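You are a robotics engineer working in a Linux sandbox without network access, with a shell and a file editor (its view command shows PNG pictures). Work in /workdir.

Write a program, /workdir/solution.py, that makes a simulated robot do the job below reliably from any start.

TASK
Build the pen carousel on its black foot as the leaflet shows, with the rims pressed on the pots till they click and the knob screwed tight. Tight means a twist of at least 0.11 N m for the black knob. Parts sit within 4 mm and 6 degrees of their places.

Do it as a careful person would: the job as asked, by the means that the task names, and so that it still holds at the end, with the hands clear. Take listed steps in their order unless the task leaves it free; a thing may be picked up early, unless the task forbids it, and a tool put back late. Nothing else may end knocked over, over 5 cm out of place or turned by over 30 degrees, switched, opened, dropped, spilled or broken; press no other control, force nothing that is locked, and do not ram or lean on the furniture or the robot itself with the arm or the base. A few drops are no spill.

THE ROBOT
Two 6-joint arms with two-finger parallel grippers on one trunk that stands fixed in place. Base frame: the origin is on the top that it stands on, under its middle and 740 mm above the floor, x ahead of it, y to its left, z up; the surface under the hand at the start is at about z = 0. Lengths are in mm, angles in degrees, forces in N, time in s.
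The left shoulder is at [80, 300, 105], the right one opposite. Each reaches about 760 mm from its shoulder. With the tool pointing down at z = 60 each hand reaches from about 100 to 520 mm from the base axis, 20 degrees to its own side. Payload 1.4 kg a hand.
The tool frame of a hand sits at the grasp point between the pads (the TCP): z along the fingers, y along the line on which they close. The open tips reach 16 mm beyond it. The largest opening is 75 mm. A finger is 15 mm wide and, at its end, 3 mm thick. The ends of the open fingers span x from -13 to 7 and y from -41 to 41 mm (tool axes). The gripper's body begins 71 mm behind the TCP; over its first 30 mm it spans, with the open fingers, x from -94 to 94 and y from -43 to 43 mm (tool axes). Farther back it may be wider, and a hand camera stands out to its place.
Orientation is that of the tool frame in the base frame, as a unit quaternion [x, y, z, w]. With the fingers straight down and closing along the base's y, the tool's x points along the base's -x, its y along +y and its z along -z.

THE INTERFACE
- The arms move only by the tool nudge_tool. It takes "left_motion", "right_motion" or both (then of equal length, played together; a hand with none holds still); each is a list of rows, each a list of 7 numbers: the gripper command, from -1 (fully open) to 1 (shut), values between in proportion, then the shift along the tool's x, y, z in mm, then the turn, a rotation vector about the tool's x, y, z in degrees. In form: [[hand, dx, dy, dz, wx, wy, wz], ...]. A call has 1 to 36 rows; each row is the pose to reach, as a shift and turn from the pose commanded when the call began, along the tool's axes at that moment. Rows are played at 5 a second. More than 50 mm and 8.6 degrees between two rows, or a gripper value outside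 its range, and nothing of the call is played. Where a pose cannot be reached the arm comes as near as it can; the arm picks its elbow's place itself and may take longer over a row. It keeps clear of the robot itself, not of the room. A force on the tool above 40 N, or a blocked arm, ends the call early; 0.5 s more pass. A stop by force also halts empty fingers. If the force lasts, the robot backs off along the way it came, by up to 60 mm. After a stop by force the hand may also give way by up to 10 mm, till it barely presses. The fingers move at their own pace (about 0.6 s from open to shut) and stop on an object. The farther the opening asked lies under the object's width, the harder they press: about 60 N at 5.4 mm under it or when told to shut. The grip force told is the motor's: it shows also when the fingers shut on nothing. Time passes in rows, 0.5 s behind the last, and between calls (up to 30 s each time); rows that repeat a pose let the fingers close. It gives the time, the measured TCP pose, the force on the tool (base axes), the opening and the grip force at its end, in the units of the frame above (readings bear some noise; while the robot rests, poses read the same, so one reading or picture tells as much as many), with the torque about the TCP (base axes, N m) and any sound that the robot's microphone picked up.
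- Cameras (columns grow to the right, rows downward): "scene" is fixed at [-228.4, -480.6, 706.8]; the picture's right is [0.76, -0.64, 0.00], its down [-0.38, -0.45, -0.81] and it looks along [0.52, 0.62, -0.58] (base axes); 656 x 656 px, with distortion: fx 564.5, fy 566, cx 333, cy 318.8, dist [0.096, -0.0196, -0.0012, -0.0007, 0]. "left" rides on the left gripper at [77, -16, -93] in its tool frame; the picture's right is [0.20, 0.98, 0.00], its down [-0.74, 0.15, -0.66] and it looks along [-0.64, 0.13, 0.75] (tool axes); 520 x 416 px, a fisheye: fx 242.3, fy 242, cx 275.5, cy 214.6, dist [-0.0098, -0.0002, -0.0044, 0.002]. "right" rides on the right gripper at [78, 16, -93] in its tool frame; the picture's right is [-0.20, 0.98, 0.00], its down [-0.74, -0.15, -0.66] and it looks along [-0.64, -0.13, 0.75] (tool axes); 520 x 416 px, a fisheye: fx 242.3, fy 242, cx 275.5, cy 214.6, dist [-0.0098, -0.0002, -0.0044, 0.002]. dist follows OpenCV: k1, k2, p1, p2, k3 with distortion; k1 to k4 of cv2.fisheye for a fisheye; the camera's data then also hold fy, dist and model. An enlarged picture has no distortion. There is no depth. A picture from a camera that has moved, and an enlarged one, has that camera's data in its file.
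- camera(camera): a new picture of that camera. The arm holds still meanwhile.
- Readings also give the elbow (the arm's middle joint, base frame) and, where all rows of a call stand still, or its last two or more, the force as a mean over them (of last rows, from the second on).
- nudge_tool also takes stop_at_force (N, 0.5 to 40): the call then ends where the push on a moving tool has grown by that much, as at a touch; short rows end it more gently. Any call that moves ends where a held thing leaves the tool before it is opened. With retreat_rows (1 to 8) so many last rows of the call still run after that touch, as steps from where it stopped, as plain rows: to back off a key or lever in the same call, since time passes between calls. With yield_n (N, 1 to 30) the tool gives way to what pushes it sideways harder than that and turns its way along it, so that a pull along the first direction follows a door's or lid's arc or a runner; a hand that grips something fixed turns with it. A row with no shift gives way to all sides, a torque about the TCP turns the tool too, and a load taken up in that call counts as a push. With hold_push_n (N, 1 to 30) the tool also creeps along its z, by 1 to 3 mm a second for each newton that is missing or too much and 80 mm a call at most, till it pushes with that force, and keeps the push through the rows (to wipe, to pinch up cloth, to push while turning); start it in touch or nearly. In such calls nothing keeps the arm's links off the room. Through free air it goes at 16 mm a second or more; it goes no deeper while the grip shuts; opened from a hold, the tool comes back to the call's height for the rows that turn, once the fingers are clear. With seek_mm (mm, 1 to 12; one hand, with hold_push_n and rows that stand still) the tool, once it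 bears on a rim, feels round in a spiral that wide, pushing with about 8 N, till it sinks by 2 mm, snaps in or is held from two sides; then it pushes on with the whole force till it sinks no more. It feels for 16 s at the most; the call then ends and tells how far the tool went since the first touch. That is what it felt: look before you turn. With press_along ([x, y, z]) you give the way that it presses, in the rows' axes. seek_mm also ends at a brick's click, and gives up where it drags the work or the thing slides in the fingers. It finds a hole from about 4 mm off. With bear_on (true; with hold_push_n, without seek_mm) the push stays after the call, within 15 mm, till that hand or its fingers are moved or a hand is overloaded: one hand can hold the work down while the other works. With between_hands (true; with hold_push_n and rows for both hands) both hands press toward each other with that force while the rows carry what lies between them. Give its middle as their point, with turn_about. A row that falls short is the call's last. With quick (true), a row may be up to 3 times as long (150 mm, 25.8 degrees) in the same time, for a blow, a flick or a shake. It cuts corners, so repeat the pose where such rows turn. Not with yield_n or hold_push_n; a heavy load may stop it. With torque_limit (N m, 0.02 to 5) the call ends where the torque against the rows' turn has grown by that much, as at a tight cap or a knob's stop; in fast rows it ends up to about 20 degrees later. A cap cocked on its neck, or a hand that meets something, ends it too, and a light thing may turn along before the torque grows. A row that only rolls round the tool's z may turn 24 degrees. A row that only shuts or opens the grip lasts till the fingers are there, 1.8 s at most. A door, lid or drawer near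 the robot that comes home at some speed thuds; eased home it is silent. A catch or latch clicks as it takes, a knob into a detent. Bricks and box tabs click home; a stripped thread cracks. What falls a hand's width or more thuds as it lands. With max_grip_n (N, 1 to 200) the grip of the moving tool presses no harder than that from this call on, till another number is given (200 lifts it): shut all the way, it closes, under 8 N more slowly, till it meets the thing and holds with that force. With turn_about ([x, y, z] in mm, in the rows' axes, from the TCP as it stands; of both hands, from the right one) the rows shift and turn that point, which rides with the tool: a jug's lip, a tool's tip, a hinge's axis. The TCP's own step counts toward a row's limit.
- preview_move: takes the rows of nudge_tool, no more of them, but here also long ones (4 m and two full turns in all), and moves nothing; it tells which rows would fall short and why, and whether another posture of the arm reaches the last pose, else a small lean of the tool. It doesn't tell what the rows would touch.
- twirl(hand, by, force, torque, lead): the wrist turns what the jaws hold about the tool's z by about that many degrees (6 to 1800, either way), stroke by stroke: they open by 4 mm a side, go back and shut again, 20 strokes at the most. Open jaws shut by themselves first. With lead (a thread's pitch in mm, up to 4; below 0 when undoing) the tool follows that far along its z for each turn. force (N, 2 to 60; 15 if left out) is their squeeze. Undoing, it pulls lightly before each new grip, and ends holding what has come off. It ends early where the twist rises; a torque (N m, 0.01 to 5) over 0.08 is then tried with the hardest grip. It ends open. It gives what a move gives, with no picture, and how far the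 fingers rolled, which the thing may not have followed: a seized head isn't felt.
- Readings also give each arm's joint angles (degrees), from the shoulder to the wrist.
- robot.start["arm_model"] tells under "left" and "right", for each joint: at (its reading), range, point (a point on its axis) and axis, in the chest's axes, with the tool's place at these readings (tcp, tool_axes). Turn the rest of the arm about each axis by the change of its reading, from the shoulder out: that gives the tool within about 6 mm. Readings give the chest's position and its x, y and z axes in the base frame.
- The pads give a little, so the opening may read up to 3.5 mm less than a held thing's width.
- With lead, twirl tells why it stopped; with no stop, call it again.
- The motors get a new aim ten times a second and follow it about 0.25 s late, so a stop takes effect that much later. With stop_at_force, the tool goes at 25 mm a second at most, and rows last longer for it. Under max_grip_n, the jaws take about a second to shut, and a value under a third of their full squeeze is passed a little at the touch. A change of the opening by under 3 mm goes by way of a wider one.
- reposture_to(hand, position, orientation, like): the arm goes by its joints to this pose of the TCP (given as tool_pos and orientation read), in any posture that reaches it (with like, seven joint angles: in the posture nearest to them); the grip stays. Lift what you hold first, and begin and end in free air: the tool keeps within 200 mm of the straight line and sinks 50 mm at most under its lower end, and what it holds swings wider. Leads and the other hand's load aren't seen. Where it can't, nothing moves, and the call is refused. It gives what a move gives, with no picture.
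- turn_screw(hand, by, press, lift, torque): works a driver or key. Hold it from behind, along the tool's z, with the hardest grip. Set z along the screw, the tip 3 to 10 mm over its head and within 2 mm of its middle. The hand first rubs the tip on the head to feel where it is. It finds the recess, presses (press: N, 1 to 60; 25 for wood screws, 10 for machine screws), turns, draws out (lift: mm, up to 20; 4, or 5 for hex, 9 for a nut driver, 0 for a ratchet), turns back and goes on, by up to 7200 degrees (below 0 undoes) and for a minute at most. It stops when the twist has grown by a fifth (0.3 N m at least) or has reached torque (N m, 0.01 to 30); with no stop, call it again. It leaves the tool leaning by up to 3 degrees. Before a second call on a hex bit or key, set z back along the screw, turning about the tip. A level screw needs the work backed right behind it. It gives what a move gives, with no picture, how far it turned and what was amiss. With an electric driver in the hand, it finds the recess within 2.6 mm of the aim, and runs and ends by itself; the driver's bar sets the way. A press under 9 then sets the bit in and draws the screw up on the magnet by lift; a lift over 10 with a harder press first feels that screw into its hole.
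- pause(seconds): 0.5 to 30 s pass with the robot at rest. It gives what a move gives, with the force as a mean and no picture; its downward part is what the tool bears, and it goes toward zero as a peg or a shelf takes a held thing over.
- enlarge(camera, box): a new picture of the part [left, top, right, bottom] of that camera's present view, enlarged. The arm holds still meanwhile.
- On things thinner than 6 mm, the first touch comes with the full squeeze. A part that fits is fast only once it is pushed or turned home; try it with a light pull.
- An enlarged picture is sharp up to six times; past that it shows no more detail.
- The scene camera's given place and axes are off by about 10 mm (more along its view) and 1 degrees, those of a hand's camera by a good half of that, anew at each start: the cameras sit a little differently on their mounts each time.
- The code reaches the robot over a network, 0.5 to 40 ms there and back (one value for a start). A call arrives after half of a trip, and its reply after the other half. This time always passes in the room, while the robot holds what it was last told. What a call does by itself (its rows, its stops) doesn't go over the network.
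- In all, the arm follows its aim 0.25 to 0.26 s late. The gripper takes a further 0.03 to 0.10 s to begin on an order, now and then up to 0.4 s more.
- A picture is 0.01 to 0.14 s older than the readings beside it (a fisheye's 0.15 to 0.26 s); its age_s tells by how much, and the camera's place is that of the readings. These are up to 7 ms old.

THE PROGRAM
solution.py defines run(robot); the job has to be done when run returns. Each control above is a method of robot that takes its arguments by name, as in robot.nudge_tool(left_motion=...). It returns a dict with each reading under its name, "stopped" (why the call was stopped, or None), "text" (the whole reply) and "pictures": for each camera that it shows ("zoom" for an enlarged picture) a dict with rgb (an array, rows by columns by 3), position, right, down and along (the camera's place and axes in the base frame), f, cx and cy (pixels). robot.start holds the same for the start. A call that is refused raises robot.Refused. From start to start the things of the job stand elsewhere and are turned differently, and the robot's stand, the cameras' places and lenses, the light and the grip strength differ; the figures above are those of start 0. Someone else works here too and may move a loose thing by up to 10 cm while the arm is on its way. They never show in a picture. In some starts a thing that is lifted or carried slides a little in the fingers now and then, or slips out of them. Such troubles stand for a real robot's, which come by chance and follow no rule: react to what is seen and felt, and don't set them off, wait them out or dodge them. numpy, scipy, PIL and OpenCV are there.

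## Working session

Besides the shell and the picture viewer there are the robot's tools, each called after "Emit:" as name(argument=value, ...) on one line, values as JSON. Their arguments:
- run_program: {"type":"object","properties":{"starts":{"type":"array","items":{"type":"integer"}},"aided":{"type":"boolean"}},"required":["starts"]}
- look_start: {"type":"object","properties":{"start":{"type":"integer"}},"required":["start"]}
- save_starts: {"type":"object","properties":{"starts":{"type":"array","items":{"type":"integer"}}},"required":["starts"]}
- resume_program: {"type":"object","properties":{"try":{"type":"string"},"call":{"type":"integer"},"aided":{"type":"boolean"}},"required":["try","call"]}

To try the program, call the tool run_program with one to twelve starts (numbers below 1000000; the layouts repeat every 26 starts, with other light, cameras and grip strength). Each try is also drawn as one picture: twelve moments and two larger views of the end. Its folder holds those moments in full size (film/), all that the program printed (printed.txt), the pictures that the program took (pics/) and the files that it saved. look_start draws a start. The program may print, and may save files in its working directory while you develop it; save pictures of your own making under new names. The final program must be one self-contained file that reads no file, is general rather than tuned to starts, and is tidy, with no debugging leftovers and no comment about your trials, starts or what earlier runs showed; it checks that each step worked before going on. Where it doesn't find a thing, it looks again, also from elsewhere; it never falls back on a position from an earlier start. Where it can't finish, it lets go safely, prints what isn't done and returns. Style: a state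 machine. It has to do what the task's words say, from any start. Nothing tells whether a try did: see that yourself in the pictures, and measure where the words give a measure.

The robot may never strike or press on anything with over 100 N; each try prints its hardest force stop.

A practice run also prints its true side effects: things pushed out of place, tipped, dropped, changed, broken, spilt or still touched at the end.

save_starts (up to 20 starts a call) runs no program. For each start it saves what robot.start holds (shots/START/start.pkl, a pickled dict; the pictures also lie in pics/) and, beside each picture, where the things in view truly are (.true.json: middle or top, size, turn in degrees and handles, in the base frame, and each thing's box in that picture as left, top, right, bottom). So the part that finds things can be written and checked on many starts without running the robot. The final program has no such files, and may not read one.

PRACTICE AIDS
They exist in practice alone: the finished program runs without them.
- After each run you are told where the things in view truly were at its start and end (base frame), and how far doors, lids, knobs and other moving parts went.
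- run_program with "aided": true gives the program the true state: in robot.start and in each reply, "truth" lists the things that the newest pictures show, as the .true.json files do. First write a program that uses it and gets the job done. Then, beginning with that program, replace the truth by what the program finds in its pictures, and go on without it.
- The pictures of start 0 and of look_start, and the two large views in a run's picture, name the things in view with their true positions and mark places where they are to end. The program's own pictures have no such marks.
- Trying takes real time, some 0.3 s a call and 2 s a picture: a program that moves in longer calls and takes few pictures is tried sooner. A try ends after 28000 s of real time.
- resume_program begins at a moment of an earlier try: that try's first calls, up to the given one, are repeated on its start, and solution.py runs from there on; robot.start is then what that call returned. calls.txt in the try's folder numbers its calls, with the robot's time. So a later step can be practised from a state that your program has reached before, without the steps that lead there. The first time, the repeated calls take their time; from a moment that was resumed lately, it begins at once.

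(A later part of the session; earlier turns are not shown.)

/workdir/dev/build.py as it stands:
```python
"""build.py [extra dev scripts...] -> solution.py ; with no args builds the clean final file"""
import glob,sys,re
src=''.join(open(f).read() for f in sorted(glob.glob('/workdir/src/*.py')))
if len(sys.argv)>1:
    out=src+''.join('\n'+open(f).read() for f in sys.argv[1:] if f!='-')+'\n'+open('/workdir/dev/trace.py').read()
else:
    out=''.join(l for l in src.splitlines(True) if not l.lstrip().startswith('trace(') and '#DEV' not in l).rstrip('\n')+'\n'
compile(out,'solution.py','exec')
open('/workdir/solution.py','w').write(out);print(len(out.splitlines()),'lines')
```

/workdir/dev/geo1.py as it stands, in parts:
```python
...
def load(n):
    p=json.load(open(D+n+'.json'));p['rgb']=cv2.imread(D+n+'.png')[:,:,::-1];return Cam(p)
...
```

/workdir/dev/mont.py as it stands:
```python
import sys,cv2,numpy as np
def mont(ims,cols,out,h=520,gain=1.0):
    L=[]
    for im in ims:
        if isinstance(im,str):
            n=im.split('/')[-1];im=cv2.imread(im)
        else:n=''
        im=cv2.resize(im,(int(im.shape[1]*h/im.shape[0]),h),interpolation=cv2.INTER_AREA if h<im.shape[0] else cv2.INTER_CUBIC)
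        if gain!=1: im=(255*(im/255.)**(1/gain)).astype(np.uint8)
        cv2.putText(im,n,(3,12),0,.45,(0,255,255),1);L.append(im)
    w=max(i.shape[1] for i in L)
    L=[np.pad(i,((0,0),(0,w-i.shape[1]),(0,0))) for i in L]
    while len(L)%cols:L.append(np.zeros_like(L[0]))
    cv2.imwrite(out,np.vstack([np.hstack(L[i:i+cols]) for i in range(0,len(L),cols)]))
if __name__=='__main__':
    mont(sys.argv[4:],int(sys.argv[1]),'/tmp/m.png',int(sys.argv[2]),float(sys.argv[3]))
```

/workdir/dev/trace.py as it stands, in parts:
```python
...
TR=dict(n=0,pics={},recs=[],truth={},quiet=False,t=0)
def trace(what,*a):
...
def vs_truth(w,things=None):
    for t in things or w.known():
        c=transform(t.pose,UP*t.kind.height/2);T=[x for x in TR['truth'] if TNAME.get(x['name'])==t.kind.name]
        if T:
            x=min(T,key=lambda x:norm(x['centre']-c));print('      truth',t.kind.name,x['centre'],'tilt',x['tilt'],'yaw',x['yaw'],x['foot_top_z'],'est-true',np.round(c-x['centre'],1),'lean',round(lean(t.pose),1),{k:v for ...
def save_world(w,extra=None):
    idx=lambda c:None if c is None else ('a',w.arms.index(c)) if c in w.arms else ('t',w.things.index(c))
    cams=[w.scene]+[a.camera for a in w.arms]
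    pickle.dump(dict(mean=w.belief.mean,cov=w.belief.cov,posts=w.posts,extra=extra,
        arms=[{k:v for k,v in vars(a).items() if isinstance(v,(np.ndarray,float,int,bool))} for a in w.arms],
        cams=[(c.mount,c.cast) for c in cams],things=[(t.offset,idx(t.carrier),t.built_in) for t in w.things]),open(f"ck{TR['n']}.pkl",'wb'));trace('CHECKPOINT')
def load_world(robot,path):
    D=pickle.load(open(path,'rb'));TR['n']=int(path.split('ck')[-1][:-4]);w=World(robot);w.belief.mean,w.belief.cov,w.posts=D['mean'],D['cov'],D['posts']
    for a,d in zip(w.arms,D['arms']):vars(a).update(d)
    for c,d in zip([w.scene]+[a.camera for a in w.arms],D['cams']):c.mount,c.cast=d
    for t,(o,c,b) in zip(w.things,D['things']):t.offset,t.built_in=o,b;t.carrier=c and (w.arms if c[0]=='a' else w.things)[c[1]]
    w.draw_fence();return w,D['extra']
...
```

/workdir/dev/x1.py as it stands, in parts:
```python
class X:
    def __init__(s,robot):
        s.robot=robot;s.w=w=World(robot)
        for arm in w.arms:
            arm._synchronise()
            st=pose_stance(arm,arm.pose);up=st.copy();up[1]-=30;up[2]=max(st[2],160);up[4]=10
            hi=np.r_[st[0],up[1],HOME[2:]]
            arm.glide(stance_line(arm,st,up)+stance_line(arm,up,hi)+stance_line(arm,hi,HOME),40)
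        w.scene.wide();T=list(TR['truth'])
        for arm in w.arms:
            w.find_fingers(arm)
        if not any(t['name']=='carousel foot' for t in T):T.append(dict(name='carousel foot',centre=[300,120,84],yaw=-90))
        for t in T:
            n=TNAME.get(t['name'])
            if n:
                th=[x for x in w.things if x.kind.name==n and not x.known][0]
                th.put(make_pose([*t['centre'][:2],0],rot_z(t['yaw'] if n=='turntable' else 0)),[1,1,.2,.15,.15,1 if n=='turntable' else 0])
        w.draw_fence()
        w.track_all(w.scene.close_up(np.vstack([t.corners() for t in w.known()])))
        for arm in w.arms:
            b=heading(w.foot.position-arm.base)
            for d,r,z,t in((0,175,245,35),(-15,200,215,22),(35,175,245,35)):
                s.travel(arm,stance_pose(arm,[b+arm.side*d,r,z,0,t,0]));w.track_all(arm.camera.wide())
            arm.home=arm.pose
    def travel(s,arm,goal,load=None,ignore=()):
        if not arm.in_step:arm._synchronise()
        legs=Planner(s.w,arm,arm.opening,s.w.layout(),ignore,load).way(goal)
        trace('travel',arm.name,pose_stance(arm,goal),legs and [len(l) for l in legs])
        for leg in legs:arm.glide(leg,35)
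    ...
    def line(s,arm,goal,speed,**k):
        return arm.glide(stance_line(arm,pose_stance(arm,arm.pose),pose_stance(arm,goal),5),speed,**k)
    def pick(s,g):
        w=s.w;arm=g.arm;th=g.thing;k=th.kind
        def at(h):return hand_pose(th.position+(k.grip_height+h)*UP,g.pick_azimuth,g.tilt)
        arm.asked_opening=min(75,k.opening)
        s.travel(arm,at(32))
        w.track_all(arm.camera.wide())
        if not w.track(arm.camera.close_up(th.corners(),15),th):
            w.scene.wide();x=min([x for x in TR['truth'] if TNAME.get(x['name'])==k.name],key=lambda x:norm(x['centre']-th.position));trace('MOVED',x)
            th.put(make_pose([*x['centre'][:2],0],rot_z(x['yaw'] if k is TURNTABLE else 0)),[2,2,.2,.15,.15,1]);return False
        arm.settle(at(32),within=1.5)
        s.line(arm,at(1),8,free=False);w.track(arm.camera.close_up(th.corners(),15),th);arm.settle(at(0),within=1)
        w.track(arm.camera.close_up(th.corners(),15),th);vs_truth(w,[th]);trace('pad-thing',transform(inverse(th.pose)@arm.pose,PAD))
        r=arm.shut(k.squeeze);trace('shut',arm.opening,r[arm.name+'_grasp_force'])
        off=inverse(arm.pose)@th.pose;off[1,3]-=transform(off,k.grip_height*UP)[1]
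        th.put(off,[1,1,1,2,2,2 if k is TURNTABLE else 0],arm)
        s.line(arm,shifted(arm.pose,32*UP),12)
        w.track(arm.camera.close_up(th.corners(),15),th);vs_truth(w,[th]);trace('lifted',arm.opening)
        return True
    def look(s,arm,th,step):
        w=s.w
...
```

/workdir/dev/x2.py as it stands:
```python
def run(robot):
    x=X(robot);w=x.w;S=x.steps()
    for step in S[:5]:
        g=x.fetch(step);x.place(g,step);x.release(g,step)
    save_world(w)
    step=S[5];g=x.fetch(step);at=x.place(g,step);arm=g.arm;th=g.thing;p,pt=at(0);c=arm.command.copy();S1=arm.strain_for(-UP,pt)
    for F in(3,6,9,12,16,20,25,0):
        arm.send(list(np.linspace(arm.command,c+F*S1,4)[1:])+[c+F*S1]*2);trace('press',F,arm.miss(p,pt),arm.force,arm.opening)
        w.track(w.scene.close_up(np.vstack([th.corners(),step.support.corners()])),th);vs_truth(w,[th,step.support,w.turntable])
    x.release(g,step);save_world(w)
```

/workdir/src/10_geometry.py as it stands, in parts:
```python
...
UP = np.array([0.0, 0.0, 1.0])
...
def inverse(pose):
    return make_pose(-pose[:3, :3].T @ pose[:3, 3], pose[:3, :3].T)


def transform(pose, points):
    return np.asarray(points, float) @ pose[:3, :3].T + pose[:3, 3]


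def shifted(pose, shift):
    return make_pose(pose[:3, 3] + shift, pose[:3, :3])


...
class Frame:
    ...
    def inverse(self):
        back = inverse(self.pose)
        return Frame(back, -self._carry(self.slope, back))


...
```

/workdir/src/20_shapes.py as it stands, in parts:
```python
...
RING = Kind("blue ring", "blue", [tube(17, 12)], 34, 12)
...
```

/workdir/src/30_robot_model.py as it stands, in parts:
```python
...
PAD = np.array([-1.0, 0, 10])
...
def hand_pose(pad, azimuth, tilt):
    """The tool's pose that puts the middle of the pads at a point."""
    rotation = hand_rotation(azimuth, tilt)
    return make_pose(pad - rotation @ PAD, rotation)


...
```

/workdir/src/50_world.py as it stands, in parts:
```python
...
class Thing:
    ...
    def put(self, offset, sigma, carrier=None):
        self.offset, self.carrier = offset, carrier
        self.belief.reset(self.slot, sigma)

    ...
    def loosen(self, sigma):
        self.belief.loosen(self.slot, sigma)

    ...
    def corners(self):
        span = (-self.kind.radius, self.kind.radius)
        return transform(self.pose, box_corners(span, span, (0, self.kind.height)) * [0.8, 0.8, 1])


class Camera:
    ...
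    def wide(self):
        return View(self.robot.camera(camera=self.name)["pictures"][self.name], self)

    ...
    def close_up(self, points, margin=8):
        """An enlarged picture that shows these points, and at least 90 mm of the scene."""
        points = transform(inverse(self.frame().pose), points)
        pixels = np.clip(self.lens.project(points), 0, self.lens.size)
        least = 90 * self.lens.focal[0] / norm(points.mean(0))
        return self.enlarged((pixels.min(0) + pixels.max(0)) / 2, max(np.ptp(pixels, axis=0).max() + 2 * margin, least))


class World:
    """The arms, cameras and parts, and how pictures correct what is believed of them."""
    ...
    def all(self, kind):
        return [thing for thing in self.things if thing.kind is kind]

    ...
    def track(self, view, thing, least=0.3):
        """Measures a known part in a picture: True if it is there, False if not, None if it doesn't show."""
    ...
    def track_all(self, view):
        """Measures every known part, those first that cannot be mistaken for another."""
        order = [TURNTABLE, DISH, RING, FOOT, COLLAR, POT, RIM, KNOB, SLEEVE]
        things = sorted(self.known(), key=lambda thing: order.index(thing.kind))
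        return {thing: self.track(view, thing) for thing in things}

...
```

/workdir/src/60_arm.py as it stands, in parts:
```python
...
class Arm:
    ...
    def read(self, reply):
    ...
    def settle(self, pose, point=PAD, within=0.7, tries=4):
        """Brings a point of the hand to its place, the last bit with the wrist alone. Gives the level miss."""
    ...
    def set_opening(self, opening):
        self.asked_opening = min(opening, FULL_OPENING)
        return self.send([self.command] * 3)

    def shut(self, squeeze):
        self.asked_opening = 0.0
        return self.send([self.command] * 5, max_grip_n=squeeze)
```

Emit:
run_program(starts=[0], aided=true)

```text
start 0: the program ran to its end; ended at 193 s after 149 calls; force stops 0; side effects: none; picture: runs/010_start0/film.png
truly, at the start (base frame, mm): blue bearing ring middle [442.0, 318.0, 6.0], turned -170.0 degrees; wooden turntable middle [310.0, 420.0, 19.0], turned -90.0 degrees; long silver sleeve middle [439.0, 423.0, 31.0], turned -17.0 degrees; red clip dish middle [123.0, 133.0, 8.0], turned 106.0 degrees; brass collar middle [462.0, 267.0, 13.0], turned -63.0 degrees; small pen pot middle [235.0, -54.0, 43.0], turned -7.0 degrees; small pen pot middle [314.0, 85.0, 43.0], turned -82.0 degrees; small pen pot middle [416.0, 164.0, 43.0], turned -150.0 degrees; black knob middle [184.0, 291.0, 13.0], turned -152.0 degrees; black pot rim middle [143.0, 21.0, 6.0], turned -146.0 degrees; black pot rim middle [351.0, -3.0, 6.0], turned 98.0 degrees; black pot rim middle [455.0, 6.0, 6.0], turned 81.0 degrees; yellow foam core middle [365.0, -190.0, 7.0], turned -90.0 degrees; carousel foot middle [300.0, 220.0, 84.0], turned -90.0 degrees; white sole plate middle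 [445.0, -190.0, 9.0], turned -90.0 degrees; eraser shell middle [285.0, -190.0, 10.0], turned -90.0 degrees
truly, at the end (base frame, mm): blue bearing ring middle [441.0, 318.0, 6.0], turned -176.0 degrees; wooden turntable middle [300.0, 221.0, 35.0], turned -90.0 degrees; long silver sleeve middle [439.0, 423.0, 31.0], turned -17.0 degrees; red clip dish middle [123.0, 133.0, 8.0], turned 106.0 degrees; brass collar middle [462.0, 267.0, 13.0], turned -63.0 degrees; small pen pot middle [235.0, -54.0, 43.0], turned -7.0 degrees; small pen pot middle [355.0, 220.0, 65.0], turned -52.0 degrees; small pen pot middle [273.0, 268.0, 65.0], turned -180.0 degrees; black knob middle [184.0, 291.0, 13.0], turned -152.0 degrees; black pot rim middle [143.0, 21.0, 6.0], turned -146.0 degrees; black pot rim middle [351.0, -3.0, 6.0], turned 98.0 degrees; black pot rim middle [455.0, 6.0, 6.0], turned 81.0 degrees; carousel foot middle [300.0, 221.0, 84.0], turned -91.0 degrees; round magnet middle [210.0, -230.0, 6.0], turned 90.0 degrees; round magnet middle [210.0, -175.0, 6.0], turned 90.0 degrees; eraser shell middle [285.0, -190.0, 10.0], turned -90.0 degrees
                                 ~~~~~~~~~~~^^^^^^^
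KeyError: <<run_path>.Thing object at 0x7f041a0820f0>
real 227 cpu 20 calls 149 t 192.5
```

```bash
cd /workdir && grep -E 'settled' runs/010_start0/trace.txt | sed 's/.*settled//; s/  */ /g' | tr '\n' ' '; grep -c ' settle ' runs/010_start0/trace.txt; grep -v '^      \[' runs/010_start0/trace.txt | sed -n '/CHECKPOINT/,$p' | cut -c1-170 | sed 's/  */ /g'
```

```text
 [-0.85 0. -1.73]  [-0.76 0.09 -1.18]  [ 0.25 0.02 -0.19]  [ 0.17 -0.57 -0.05]  [1.39 0.24 0.91]  [-0.2 0.38 0.27]  [ 0.37 -0.5 0.81]  [ 0.31 0.37 -1.16]  [ 0.98 0.17 -1.63]  [-0.37 0.36 -0.99]  [ 0.17 -0.4 0.73]  [ 0.35 0.12 -1.21]  [ 0.24 -0.4 -0.47]  [ 0.03 -0.57 -1.24]  [ 0.27 -0.4 0.92]  [ 0.17 0.01 -1.27] 36
```

```bash
cd /workdir && sed -n '/PLAN blue/,/lifted/p' runs/010_start0/trace.txt | grep -v ' left [^b]' | cut -c1-170 | sed 's/  */ /g'; grep -E 'shut|lifted|pad-thing|PLAN' runs/010_start0/trace.txt; tail -20 runs/010_start0/trace.txt | head -12 | cut -c1-150; python3 dev/ov.py 010_start0 3 420 26 28 31
```

```text
 [22] left blue ring seen 1.00 sup 0.91 col 1.00 sur 2.1 tw [ 4.9 0.9 0.9 0. -1.1 -0. ] 
 [23] left+ blue ring seen 1.00 sup 0.93 col 1.00 sur 1.8 tw [ 0.2 0.4 -0. -0.1 -0.1 -0. ] 
 settle 0 [ 3.19 2.41 -0.43] 0.8
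 settle 1 [-0.85 0. -1.73] 0.4
 #24 t=33 settled [-0.85 0. -1.73]
 [26] left+ blue ring seen 1.00 sup 0.84 col 0.97 sur 6.1 tw [ 1. -1.3 0.2 -0. 0.4 -0.1] 
 settle 0 [ 2.25 -2. -1.96] 0.3
 settle 1 [-0.55 -2.03 -0.97] 0.3
 settle 2 [-0.76 0.09 -1.18] 0.5
 #28 t=39 settled [-0.76 0.09 -1.18]
 [29] left+ blue ring seen 1.00 sup 0.83 col 0.96 sur 2.8 tw [ 0.6 0.3 0.4 0.3 0.1 -0. ] 
 truth blue ring [442.0, 318.0, 6.0] tilt 0 yaw -170.0 [0.0, 12.0] est-true [ 0.6 1.1 -0.1] lean 0.1 
 #29 t=39 pad-thing [ 0.21 -0.32 12.72]
 #30 t=42 shut 33.0 14.1
 [32] left+ blue ring seen 0.87 none MISS
 truth blue ring [441.0, 318.0, 6.0] tilt 0 yaw -176.0 [0.0, 12.0] est-true [ 1.7 1.3 28.3] lean 0.4 
 #32 t=44 lifted 14.8
  #20 t=27 PLAN blue ring left 35 165 165 68 2.026644417965289
  #29 t=39 pad-thing [ 0.21 -0.32 12.72]
  #30 t=42 shut 33.0 14.1
  #32 t=44 lifted 14.8
  #55 t=76 PLAN turntable left 35 180 180 40 1.553492141710013
  #61 t=83 pad-thing [ 0.28  0.24 27.69]
  #62 t=85 shut 23.4 35.4
  #64 t=87 lifted 23.4
  #89 t=118 PLAN pot left 10 135 165 0 0.7292217355412518
  #98 t=131 pad-thing [ 0.31 -0.08 76.76]
  #99 t=134 shut 50.5 16.4
  #101 t=136 lifted 50.5
  #117 t=151 PLAN pot left 25 165 135 0 0.31571354302138077
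  #127 t=164 pad-thing [-0.47 -0.18 77.23]
  #128 t=166 shut 50.4 15.8
  #130 t=169 lifted 50.4
    g=GraspPlanner(w,w.layout()).best(step.thing,step);trace('PLAN',step.kind.name,g.arm.name,g.tilt,g.pick_azimuth,g.place_azimuth,g.slide,g.cost)
      [149] scene+ knob seen 0.38 sup 0.62 col 1.00 sur 0.6 tw [ 0.2 -0.1 -0.  -0.   0.   0. ] 
      [149] scene+ sleeve seen 0.41 sup 0.69 col 0.96 sur 0.1 tw [ 0.1  0.   0.1 -0.  -0.  -0. ] 
      truth pot [273.0, 268.0, 65.0] tilt 0 yaw -180.0 [22.0, 107.0] est-true [-0.1  0.2  0.9] lean 0.4 
      truth foot [300.0, 221.0, 84.0] tilt 0 yaw -91.0 [0.0, 168.0] est-true [ 0.4 -0.4  0. ] lean 0.1 
      truth turntable [300.0, 221.0, 35.0] tilt 0 yaw -90.0 [16.0, 54.0] est-true [ 0.2 -0.4 -0.1] lean 0.1 
Traceback (most recent call last):
  File "solution.py", line 1572, in run
    try:_run(spy)
        ~~~~^^^^^
  File "solution.py", line 1503, in run
    g=x.fetch(step);x.place(g,step);x.release(g,step)
  File "solution.py", line 1495, in fetchTraceback (most recent call last):
  File "/workdir/dev/ov.py", line 8, in <module>
    im=cv2.imdecode(D['pics'][n],1);im=(255*np.clip(im/np.percentile(im,97),0,1)**.6).astype(np.uint8);S=3;im=cv2.resize(im,None,fx=S,fy=S,interpolation=cv2.INTER_CUBIC);box=None
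                    ~~~~~~~~~^^^
KeyError: 28
```

```bash
cd /workdir && cat > dev/x3.py <<'E'
def run(robot):
    x=X(robot);w=x.w;arm=w.arms[0];save_world(w)
    th=w.all(RING)[0];k=th.kind;arm.asked_opening=50
    def at(h):return hand_pose(th.position+h*UP,165,35)
    x.travel(arm,at(40));w.track_all(arm.camera.wide())
    for h,F in((11,15),(12.5,15),(14,15),(15.5,15),(12.5,35),(14,35),(15.5,35)):
        x.line(arm,at(h+1),8,free=False);w.track(arm.camera.close_up(th.corners(),15),th);arm.settle(at(h),within=1,tries=2)
        trace('TEST',h,F,transform(inverse(th.pose)@arm.pose,PAD));r=arm.shut(F);trace('shut',arm.opening,r['left_grasp_force'],arm.force)
        p=arm.pose;x.line(arm,shifted(p,25*UP),12);arm.camera.close_up(th.corners()+25*UP);vs_truth(w,[th]);trace('lifted',arm.opening)
        if arm.opening>28:x.line(arm,shifted(p,1*UP),8,free=False)
        arm.set_opening(52);x.line(arm,shifted(p,20*UP),12);th.loosen([4,4,0,0,0,0]);w.track_all(arm.camera.wide())
E
python3 dev/build.py dev/x1.py dev/x3.py
```

```text
1578 lines
```

Emit:
run_program(starts=[0], aided=true)

```text
start 0: the program ran to its end; ended at 131 s after 93 calls; force stops 0; side effects: none; picture: runs/011_start0/film.png
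truly, at the start (base frame, mm): blue bearing ring middle [442.0, 318.0, 6.0], turned -170.0 degrees; wooden turntable middle [310.0, 420.0, 19.0], turned -90.0 degrees; long silver sleeve middle [439.0, 423.0, 31.0], turned -17.0 degrees; red clip dish middle [123.0, 133.0, 8.0], turned 106.0 degrees; brass collar middle [462.0, 267.0, 13.0], turned -63.0 degrees; small pen pot middle [235.0, -54.0, 43.0], turned -7.0 degrees; small pen pot middle [314.0, 85.0, 43.0], turned -82.0 degrees; small pen pot middle [416.0, 164.0, 43.0], turned -150.0 degrees; black knob middle [184.0, 291.0, 13.0], turned -152.0 degrees; black pot rim middle [143.0, 21.0, 6.0], turned -146.0 degrees; black pot rim middle [351.0, -3.0, 6.0], turned 98.0 degrees; black pot rim middle [455.0, 6.0, 6.0], turned 81.0 degrees; yellow foam core middle [365.0, -190.0, 7.0], turned -90.0 degrees; carousel foot middle [300.0, 220.0, 84.0], turned -90.0 degrees; white sole plate middle [445.0, -190.0, 9.0], turned -90.0 degrees; eraser shell middle [285.0, -190.0, 10.0], turned -90.0 degrees
truly, at the end (base frame, mm): blue bearing ring middle [437.0, 319.0, 6.0], turned -171.0 degrees; wooden turntable middle [310.0, 420.0, 19.0], turned -90.0 degrees; long silver sleeve middle [439.0, 423.0, 31.0], turned -17.0 degrees; red clip dish middle [123.0, 133.0, 8.0], turned 106.0 degrees; brass collar middle [462.0, 267.0, 13.0], turned -63.0 degrees; small pen pot middle [235.0, -54.0, 43.0], turned -7.0 degrees; small pen pot middle [314.0, 85.0, 43.0], turned -82.0 degrees; small pen pot middle [416.0, 164.0, 43.0], turned -150.0 degrees; black knob middle [184.0, 291.0, 13.0], turned -152.0 degrees; black pot rim middle [143.0, 21.0, 6.0], turned -146.0 degrees; black pot rim middle [351.0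, -3.0, 6.0], turned 98.0 degrees; black pot rim middle [455.0, 6.0, 6.0], turned 81.0 degrees; carousel foot middle [300.0, 220.0, 84.0], turned -90.0 degrees; leaflet middle [605.0, 188.0, 133.0], turned -90.0 degrees; round magnet middle [210.0, -230.0, 6.0], turned 90.0 degrees; round magnet middle [210.0, -175.0, 6.0], turned 90.0 degrees
      [93] left pot seen 0.82 sup 0.60 col 0.98 sur 0.3 tw [-0.1  0.  -0.1  0.1 -0.1 -0. ] 
      [93] left sleeve seen 1.00 sup 0.68 col 0.99 sur 0.8 tw [ 0.3  0.3  0.3  0.  -0.  -0.1] 
real 117 cpu 6 calls 93 t 131.3
```

```bash
cd /workdir && grep -E 'TEST|shut|lifted|truth|!!' runs/011_start0/trace.txt | cut -c1-170 | sed 's/  */ /g; s/est-true.*//'
```

```text
 #26 t=36 TEST 11 15 [ 0.73 0.59 12.68]
 #27 t=39 shut 33.0 14.3 [-0.2 -0.1 1.1]
 truth blue ring [441.0, 319.0, 26.0] tilt 1 yaw -170.0 [20.0, 33.0] 
 #29 t=41 lifted 33.0
 #36 t=51 TEST 12.5 15 [ 0.9 -0.01 13.99]
 #37 t=54 shut 33.0 16.6 [-0.1 0.3 -0.6]
 truth blue ring [441.0, 319.0, 28.0] tilt 0 yaw -170.0 [22.0, 35.0] 
 #39 t=56 lifted 33.0
 #47 t=67 TEST 14 15 [-0.21 -0.37 15.84]
 #48 t=70 shut 33.0 16.3 [-0.6 -0.5 -0.3]
 truth blue ring [439.0, 318.0, 30.0] tilt 0 yaw -170.0 [24.0, 36.0] 
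 #50 t=72 lifted 33.0
 #56 t=80 TEST 15.5 15 [-0.45 -0.29 17.24]
 #57 t=83 shut 32.9 15.6 [-1.5 0. 0.2]
 truth blue ring [440.0, 318.0, 30.0] tilt 0 yaw -170.0 [24.0, 36.0] 
 #59 t=85 lifted 32.9
 #67 t=96 TEST 12.5 35 [ 0.44 0.49 12.88]
 #68 t=98 shut 32.8 34.8 [0.7 1. 0.2]
 truth blue ring [437.0, 319.0, 30.0] tilt 0 yaw -171.0 [24.0, 36.0] 
 #70 t=100 lifted 32.8
 #76 t=108 TEST 14 35 [-0.39 -0.09 15.63]
 #77 t=110 shut 32.8 35.3 [0. 0.2 0.6]
 truth blue ring [437.0, 319.0, 29.0] tilt 0 yaw -171.0 [23.0, 35.0] 
 #79 t=112 lifted 32.8
 #86 t=122 TEST 15.5 35 [-0.85 -0.48 15.96]
 #87 t=124 shut 32.8 35.6 [-0.4 -0.1 0.1]
 truth blue ring [438.0, 318.0, 30.0] tilt 0 yaw -171.0 [24.0, 36.0] 
 #89 t=126 lifted 32.8
```

```bash
cd /workdir && python3 - <<'E'
p='/workdir/dev/x1.py';s=open(p).read()
s=s.replace("w.scene.wide();T=list(TR['truth'])","T=list(TR['truth']);w.scene.wide();T=list({(t['name'],*t['centre']):t for t in T+TR['truth']}.values())")
s=s.replace("""        w.track(arm.camera.close_up(th.corners(),15),th);vs_truth(w,[th]);trace('lifted',arm.opening)
""","""        w.track(arm.camera.close_up(th.corners(),15),th);vs_truth(w,[th]);trace('lifted',arm.opening)
        if arm.opening<k.width-5:trace('SLIPPED');th.put(old,[4,4,.2,.2,.2,0]);arm.set_opening(k.opening);return False
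""").replace("r=arm.shut(k.squeeze);","old=th.pose;r=arm.shut(k.squeeze);")
s=s.replace("""        s.robot=robot;s.w=w=World(robot)
""","""        s.robot=robot
        if ck:s.w,s.extra=load_world(robot,'/workdir/runs/'+ck);return
        s.w=w=World(robot)
""").replace("def __init__(s,robot):","def __init__(s,robot,ck=None):")
open(p,'w').write(s)
E
python3 dev/build.py dev/x1.py dev/x2.py
```

```text
1580 lines
```

Emit:
run_program(starts=[0], aided=true)

```text
start 0: the program ran to its end; ended at 299 s after 237 calls; force stops 0; side effects: none; picture: runs/012_start0/film.png
truly, at the start (base frame, mm): blue bearing ring middle [442.0, 318.0, 6.0], turned -170.0 degrees; wooden turntable middle [310.0, 420.0, 19.0], turned -90.0 degrees; long silver sleeve middle [439.0, 423.0, 31.0], turned -17.0 degrees; red clip dish middle [123.0, 133.0, 8.0], turned 106.0 degrees; brass collar middle [462.0, 267.0, 13.0], turned -63.0 degrees; small pen pot middle [235.0, -54.0, 43.0], turned -7.0 degrees; small pen pot middle [314.0, 85.0, 43.0], turned -82.0 degrees; small pen pot middle [416.0, 164.0, 43.0], turned -150.0 degrees; black knob middle [184.0, 291.0, 13.0], turned -152.0 degrees; black pot rim middle [143.0, 21.0, 6.0], turned -146.0 degrees; black pot rim middle [351.0, -3.0, 6.0], turned 98.0 degrees; black pot rim middle [455.0, 6.0, 6.0], turned 81.0 degrees; yellow foam core middle [365.0, -190.0, 7.0], turned -90.0 degrees; carousel foot middle [300.0, 220.0, 84.0], turned -90.0 degrees; white sole plate middle [445.0, -190.0, 9.0], turned -90.0 degrees; eraser shell middle [285.0, -190.0, 10.0], turned -90.0 degrees
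truly, at the end (base frame, mm): wooden turntable middle [300.0, 220.0, 47.0], turned -91.0 degrees; long silver sleeve middle [439.0, 423.0, 31.0], turned -17.0 degrees; red clip dish middle [123.0, 133.0, 8.0], turned 106.0 degrees; brass collar middle [463.0, 268.0, 13.0], turned -63.0 degrees; small pen pot middle [471.0, 219.0, 24.0], turned 140.0 degrees; small pen pot middle [273.0, 268.0, 77.0], turned -67.0 degrees; small pen pot middle [271.0, 172.0, 77.0], turned -105.0 degrees; black knob middle [184.0, 291.0, 13.0], turned -152.0 degrees; black pot rim middle [340.0, 224.0, 50.0], turned -90.0 degrees; black pot rim middle [351.0, -3.0, 6.0], turned 98.0 degrees; black pot rim middle [455.0, 6.0, 6.0], turned 81.0 degrees; carousel foot middle [300.0, 220.0, 84.0], turned -90.0 degrees; round magnet middle [210.0, -230.0, 6.0], turned 90.0 degrees; round magnet middle [210.0, -175.0, 6.0], turned 90.0 degrees; eraser shell middle [285.0, -190.0, 10.0], turned -90.0 degrees; leaflet middle [605.0, 188.0, 133.0], turned -90.0 degrees
      truth turntable [300.0, 220.0, 47.0] tilt 0 yaw -91.0 [28.0, 66.0] est-true [-0.5  0.4  0.1] lean 0.4 
  #237 t=299 CHECKPOINT
real 345 cpu 30 calls 237 t 299.1
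```

```bash
cd /workdir && grep -E 'SLIP|MOVED' runs/012_start0/trace.txt; grep -v '^      \[' runs/012_start0/trace.txt | sed -n '/CHECKPOINT/,$p' | grep -v ' settle ' | cut -c1-170 | sed 's/  */ /g'
```

```text
 #186 t=239 CHECKPOINT
 #186 t=239 PLAN rim left 20 105 165 0 0.30588784345817716
 #186 t=239 travel left [-73.59 291.24 43.87 -1.41 20. -0. ] [4, 19, 18]
 #192 t=250 settled [-0.75 0.06 -1.47]
 #195 t=254 settled [-0.96 0.06 -0.23]
 truth rim [143.0, 21.0, 6.0] tilt 0 yaw -146.0 [0.0, 12.0] est-true [-0.8 -0.4 -0. ] lean 0.2 
 #196 t=254 pad-thing [ 0.72 -0.46 12.25]
 #197 t=257 shut 58.0 9.8
 truth rim [144.0, 22.0, 36.0] tilt 0 yaw -147.0 [30.0, 42.0] est-true [-1.1 -0.9 -0.2] lean 0.3 
 #199 t=259 lifted 58.0
 #199 t=259 travel left [-15.22 305.56 137.57 0.22 19.59 -0.12] [27, 21]
 truth rim [356.0, 220.0, 131.0] tilt 0 yaw -87.0 [125.0, 137.0] est-true [0.2 0.1 0.7] lean 0.4 
 truth pot [273.0, 268.0, 77.0] tilt 0 yaw -67.0 [34.0, 119.0] est-true [ 81.4 -48.1 -8.1] lean 0.3 
 #208 t=274 settled [-0.43 0.85 0.78]
 truth rim [355.0, 219.0, 122.0] tilt 0 yaw -87.0 [116.0, 128.0] est-true [0. 0.2 0.5] lean 0.1 
 truth pot [273.0, 268.0, 77.0] tilt 0 yaw -67.0 [34.0, 119.0] est-true [ 81.4 -48.1 -8.1] lean 0.3 
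 #215 t=281 settled [ 0.62 -0.51 -1.05]
 #216 t=283 down 0 miss [ 0.85 -0.48 0.28] F [-0.9 -0.2 -0.3] strain [ 0.06 -0.21 0.08 -0.14 -0.03 0.07]
 truth rim [355.0, 219.0, 109.0] tilt 0 yaw -87.0 [103.0, 115.0] est-true [0.4 0.5 0.6] lean 0.1 
 truth pot [273.0, 268.0, 77.0] tilt 0 yaw -67.0 [34.0, 119.0] est-true [ 81.4 -48.1 -8.1] lean 0.3 
 #218 t=284 press 3 [-0.59 0.76 0.09] [-0.2 -0.1 0.9] 58.0
 truth rim [355.0, 219.0, 109.0] tilt 0 yaw -87.0 [103.0, 115.0] est-true [ 0.1 0.3 -0. ] lean 0.2 
 truth pot [273.0, 268.0, 77.0] tilt 0 yaw -67.0 [34.0, 119.0] est-true [ 81.4 -48.1 -8.1] lean 0.3 
 truth turntable [300.0, 220.0, 47.0] tilt 0 yaw -91.0 [28.0, 66.0] est-true [-0.5 0.4 0.1] lean 0.4 
 #220 t=286 press 6 [ 2.07 -0.32 2.73] [-0.7 0.2 1.8] 58.0
 truth rim [352.0, 219.0, 107.0] tilt 1 yaw -87.0 [100.0, 113.0] est-true [ 0.8 1.2 -0.4] lean 0.9 
 truth pot [273.0, 268.0, 77.0] tilt 0 yaw -67.0 [34.0, 119.0] est-true [ 81.4 -48.1 -8.1] lean 0.3 
 truth turntable [300.0, 220.0, 47.0] tilt 0 yaw -91.0 [28.0, 66.0] est-true [-0.5 0.4 0.1] lean 0.4 
 #222 t=288 press 9 [ 8.32 -2.26 10.01] [ 0.1 -0.4 0.8] 58.0
 truth rim [346.0, 221.0, 99.0] tilt 3 yaw -87.0 [91.0, 107.0] est-true [0.7 1. 0.3] lean 2.8 
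 truth pot [273.0, 268.0, 77.0] tilt 0 yaw -67.0 [34.0, 119.0] est-true [ 81.4 -48.1 -8.1] lean 0.3 
 truth turntable [300.0, 220.0, 47.0] tilt 0 yaw -91.0 [28.0, 66.0] est-true [-0.5 0.4 0.1] lean 0.4 
 #224 t=289 press 12 [14.88 -3.25 17.66] [0.5 0.2 0.3] 58.0
 truth rim [340.0, 223.0, 92.0] tilt 5 yaw -87.0 [83.0, 101.0] est-true [ 0.1 0.6 -0.1] lean 4.8 
 truth pot [273.0, 268.0, 77.0] tilt 0 yaw -67.0 [34.0, 119.0] est-true [ 81.4 -48.1 -8.1] lean 0.3 
 truth turntable [300.0, 220.0, 47.0] tilt 0 yaw -91.0 [28.0, 66.0] est-true [-0.5 0.4 0.1] lean 0.4 
 #226 t=291 press 16 [20.66 -5.82 24.9 ] [ 1.5 -0.1 1. ] 58.0
 truth rim [334.0, 225.0, 84.0] tilt 9 yaw -87.0 [73.0, 96.0] est-true [0.6 0.6 0.4] lean 6.9 
 truth pot [273.0, 268.0, 77.0] tilt 0 yaw -67.0 [34.0, 119.0] est-true [ 81.4 -48.1 -8.1] lean 0.3 
 truth turntable [300.0, 220.0, 47.0] tilt 0 yaw -91.0 [28.0, 66.0] est-true [-0.5 0.4 0.1] lean 0.4 
 #228 t=293 press 20 [21.46 -6.11 30.02] [ 2.6 -0.5 1.3] 58.0
 truth rim [334.0, 225.0, 80.0] tilt 19 yaw -88.0 [62.0, 98.0] est-true [-0.1 0.9 -0.7] lean 7.7 
 truth pot [273.0, 268.0, 77.0] tilt 0 yaw -67.0 [34.0, 119.0] est-true [ 81.4 -48.1 -8.1] lean 0.3 
 truth turntable [300.0, 220.0, 47.0] tilt 0 yaw -91.0 [28.0, 66.0] est-true [-0.5 0.4 0.1] lean 0.4 
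 #230 t=294 press 25 [26.65 -7.16 40.51] [ 2.2 -0.2 -0.4] 58.0
 truth rim [331.0, 226.0, 69.0] tilt 43 yaw -93.0 [39.0, 99.0] est-true [-2.1 0.9 -0.3] lean 9.8 
 truth pot [273.0, 268.0, 77.0] tilt 0 yaw -67.0 [34.0, 119.0] est-true [ 81.4 -48.1 -8.1] lean 0.3 
 truth turntable [300.0, 220.0, 47.0] tilt 0 yaw -91.0 [28.0, 66.0] est-true [-0.5 0.4 0.1] lean 0.4 
 #232 t=296 press 0 [ 7.6 -1.76 9.2 ] [ 0.1 0.2 -0.6] 58.0
 truth rim [347.0, 221.0, 100.0] tilt 37 yaw -92.0 [72.0, 127.0] est-true [0.2 0.7 0.1] lean 2.5 
 truth pot [273.0, 268.0, 77.0] tilt 0 yaw -67.0 [34.0, 119.0] est-true [ 81.4 -48.1 -8.1] lean 0.3 
 truth turntable [300.0, 220.0, 47.0] tilt 0 yaw -91.0 [28.0, 66.0] est-true [-0.5 0.4 0.1] lean 0.4 
 truth rim [340.0, 224.0, 50.0] tilt 20 yaw -90.0 [31.0, 68.0] est-true [14.6 -4. 59.3] lean 0.3 
 truth foot [300.0, 220.0, 84.0] tilt 0 yaw -90.0 [0.0, 168.0] est-true [0.1 0.3 0.4] lean 0.1 
 truth turntable [300.0, 220.0, 47.0] tilt 0 yaw -91.0 [28.0, 66.0] est-true [-0.5 0.4 0.1] lean 0.4 
 #237 t=299 CHECKPOINT
real 345 cpu 30 calls 237 t 299.1
```

```bash
cd /workdir && grep -v '^      \[' runs/012_start0/trace.txt | sed -n '/PLAN pot/,/CHECKPOINT/p' | grep -E 'PLAN|shut|lifted|truth pot|!!|travel|down' | head -16| cut -c1-200 | sed 's/  */ /g'; python3 - <<'E'
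import pickle
L=pickle.load(open('/workdir/runs/012_start0/log.pkl','rb'))['log']
print([(n,k[:3],round(r['t'],1),r['left_grip_width']) for n,(k,kw,r) in enumerate(L) if 92<n<125])
E
```

```text
 #93 t=122 PLAN pot left 20 120 180 0 0.3730482981679888
 #93 t=122 travel left [-63.79 396.18 108.1 3.79 20. -0. ] [35]
 truth pot [235.0, -54.0, 43.0] tilt 0 yaw -7.0 [0.0, 85.0] est-true [-0.2 -1.7 -0.4] lean 0.1 
 #103 t=137 shut 50.5 15.5
 truth pot [235.0, -54.0, 72.0] tilt 0 yaw -7.0 [29.0, 115.0] est-true [ 0.7 -1.9 0.3] lean 0.3 
 #105 t=139 lifted 50.5
 #105 t=139 travel left [-15.32 305.32 137.77 15.32 20.04 0.48] [24, 20]
 truth pot [352.0, 219.0, 101.0] tilt 4 yaw 53.0 [56.0, 145.0] est-true [3.5 1.2 1.1] lean 0.9 
 truth pot [351.0, 218.0, 94.0] tilt 3 yaw 52.0 [50.0, 138.0] est-true [3.7 0.9 1.7] lean 0.1 
 #119 t=158 down 0 miss [15. -1.84 8. ] F [ 0.5 -0.7 3.2] strain [ 0.06 0.32 0.34 1.89 -0.35 -0.01]
 truth pot [357.0, 218.0, 84.0] tilt 10 yaw 52.0 [36.0, 133.0] est-true [10.4 0.2 0.7] lean 3.1 
 truth pot [416.0, 164.0, 43.0] tilt 0 yaw -150.0 [0.0, 85.0] est-true [-61.3 55.9 33.7] lean 0.3 
 #124 t=161 PLAN pot left 30 135 150 0 0.18501395061834963
 #124 t=161 travel left [-40.27 332.52 108.04 -4.73 30. -0. ] [4, 19, 3]
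 truth pot [314.0, 85.0, 43.0] tilt 0 yaw -82.0 [0.0, 85.0] est-true [-0.2 0.1 -0.4] lean 0.2 
 #135 t=177 shut 50.7 17.4Traceback (most recent call last):
  File "<stdin>", line 3, in <module>
KeyError: 't'
```

```bash
cd /workdir && grep -E '^      \[(10[5-9]|11[0-9])\].* pot' runs/012_start0/trace.txt | sed 's/  */ /g'; python3 dev/ov.py 012_start0 3 500 108 109 110
```

```text
 [105] left+ pot seen 0.91 sup 0.83 col 0.92 sur 0.9 tw [ 1.2 -0.3 0.2 -0.1 -0.5 0. ] 
 [108] left pot seen 0.73 sup 0.72 col 0.93 sur 47.2 tw [-2.7 3.4 -1. 2.9 2.2 -0. ] MISS
 [108] left pot seen 0.64 sup 0.84 col 0.86 sur 3.2 tw [ 0.1 -0.2 -0. 0.3 0.2 0. ] 
 [108] left pot seen 0.67 sup 0.66 col 0.93 sur 1.6 tw [ 0.3 -0.3 0. -0.2 0.1 -0. ] 
 [109] scene+ pot seen 0.58 sup 0.79 col 1.00 sur 52.8 tw [-0.6 4.7 -1.6 3. 1.1 0.1] MISS
 [110] right+ pot seen 0.61 sup 0.54 col 0.99 sur 5.2 tw [-0.4 1.6 0.2 0.9 0.1 0. ] 
 [114] left pot seen 0.69 sup 0.72 col 0.94 sur 52.4 tw [-2.2 0.9 -1.3 1.4 2.2 0.1] MISS
 [114] left pot seen 0.66 sup 0.80 col 0.86 sur 2.9 tw [ 0.3 -0.2 0.1 0.2 0.2 0. ] 
 [114] left pot seen 0.59 sup 0.64 col 0.94 sur 2.7 tw [ 0.3 0.3 0.2 -0.2 0.1 0. ] 
 [115] scene+ pot seen 0.59 sup 0.80 col 0.97 sur 79.5 tw [-0.3 3.4 -1.7 2. 0.9 0. ] MISS
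 [116] right+ pot seen 0.61 sup 0.46 col 0.98 sur 6.4 tw [-0.4 1.1 -0.1 0.2 0.3 0. ] MISS
```

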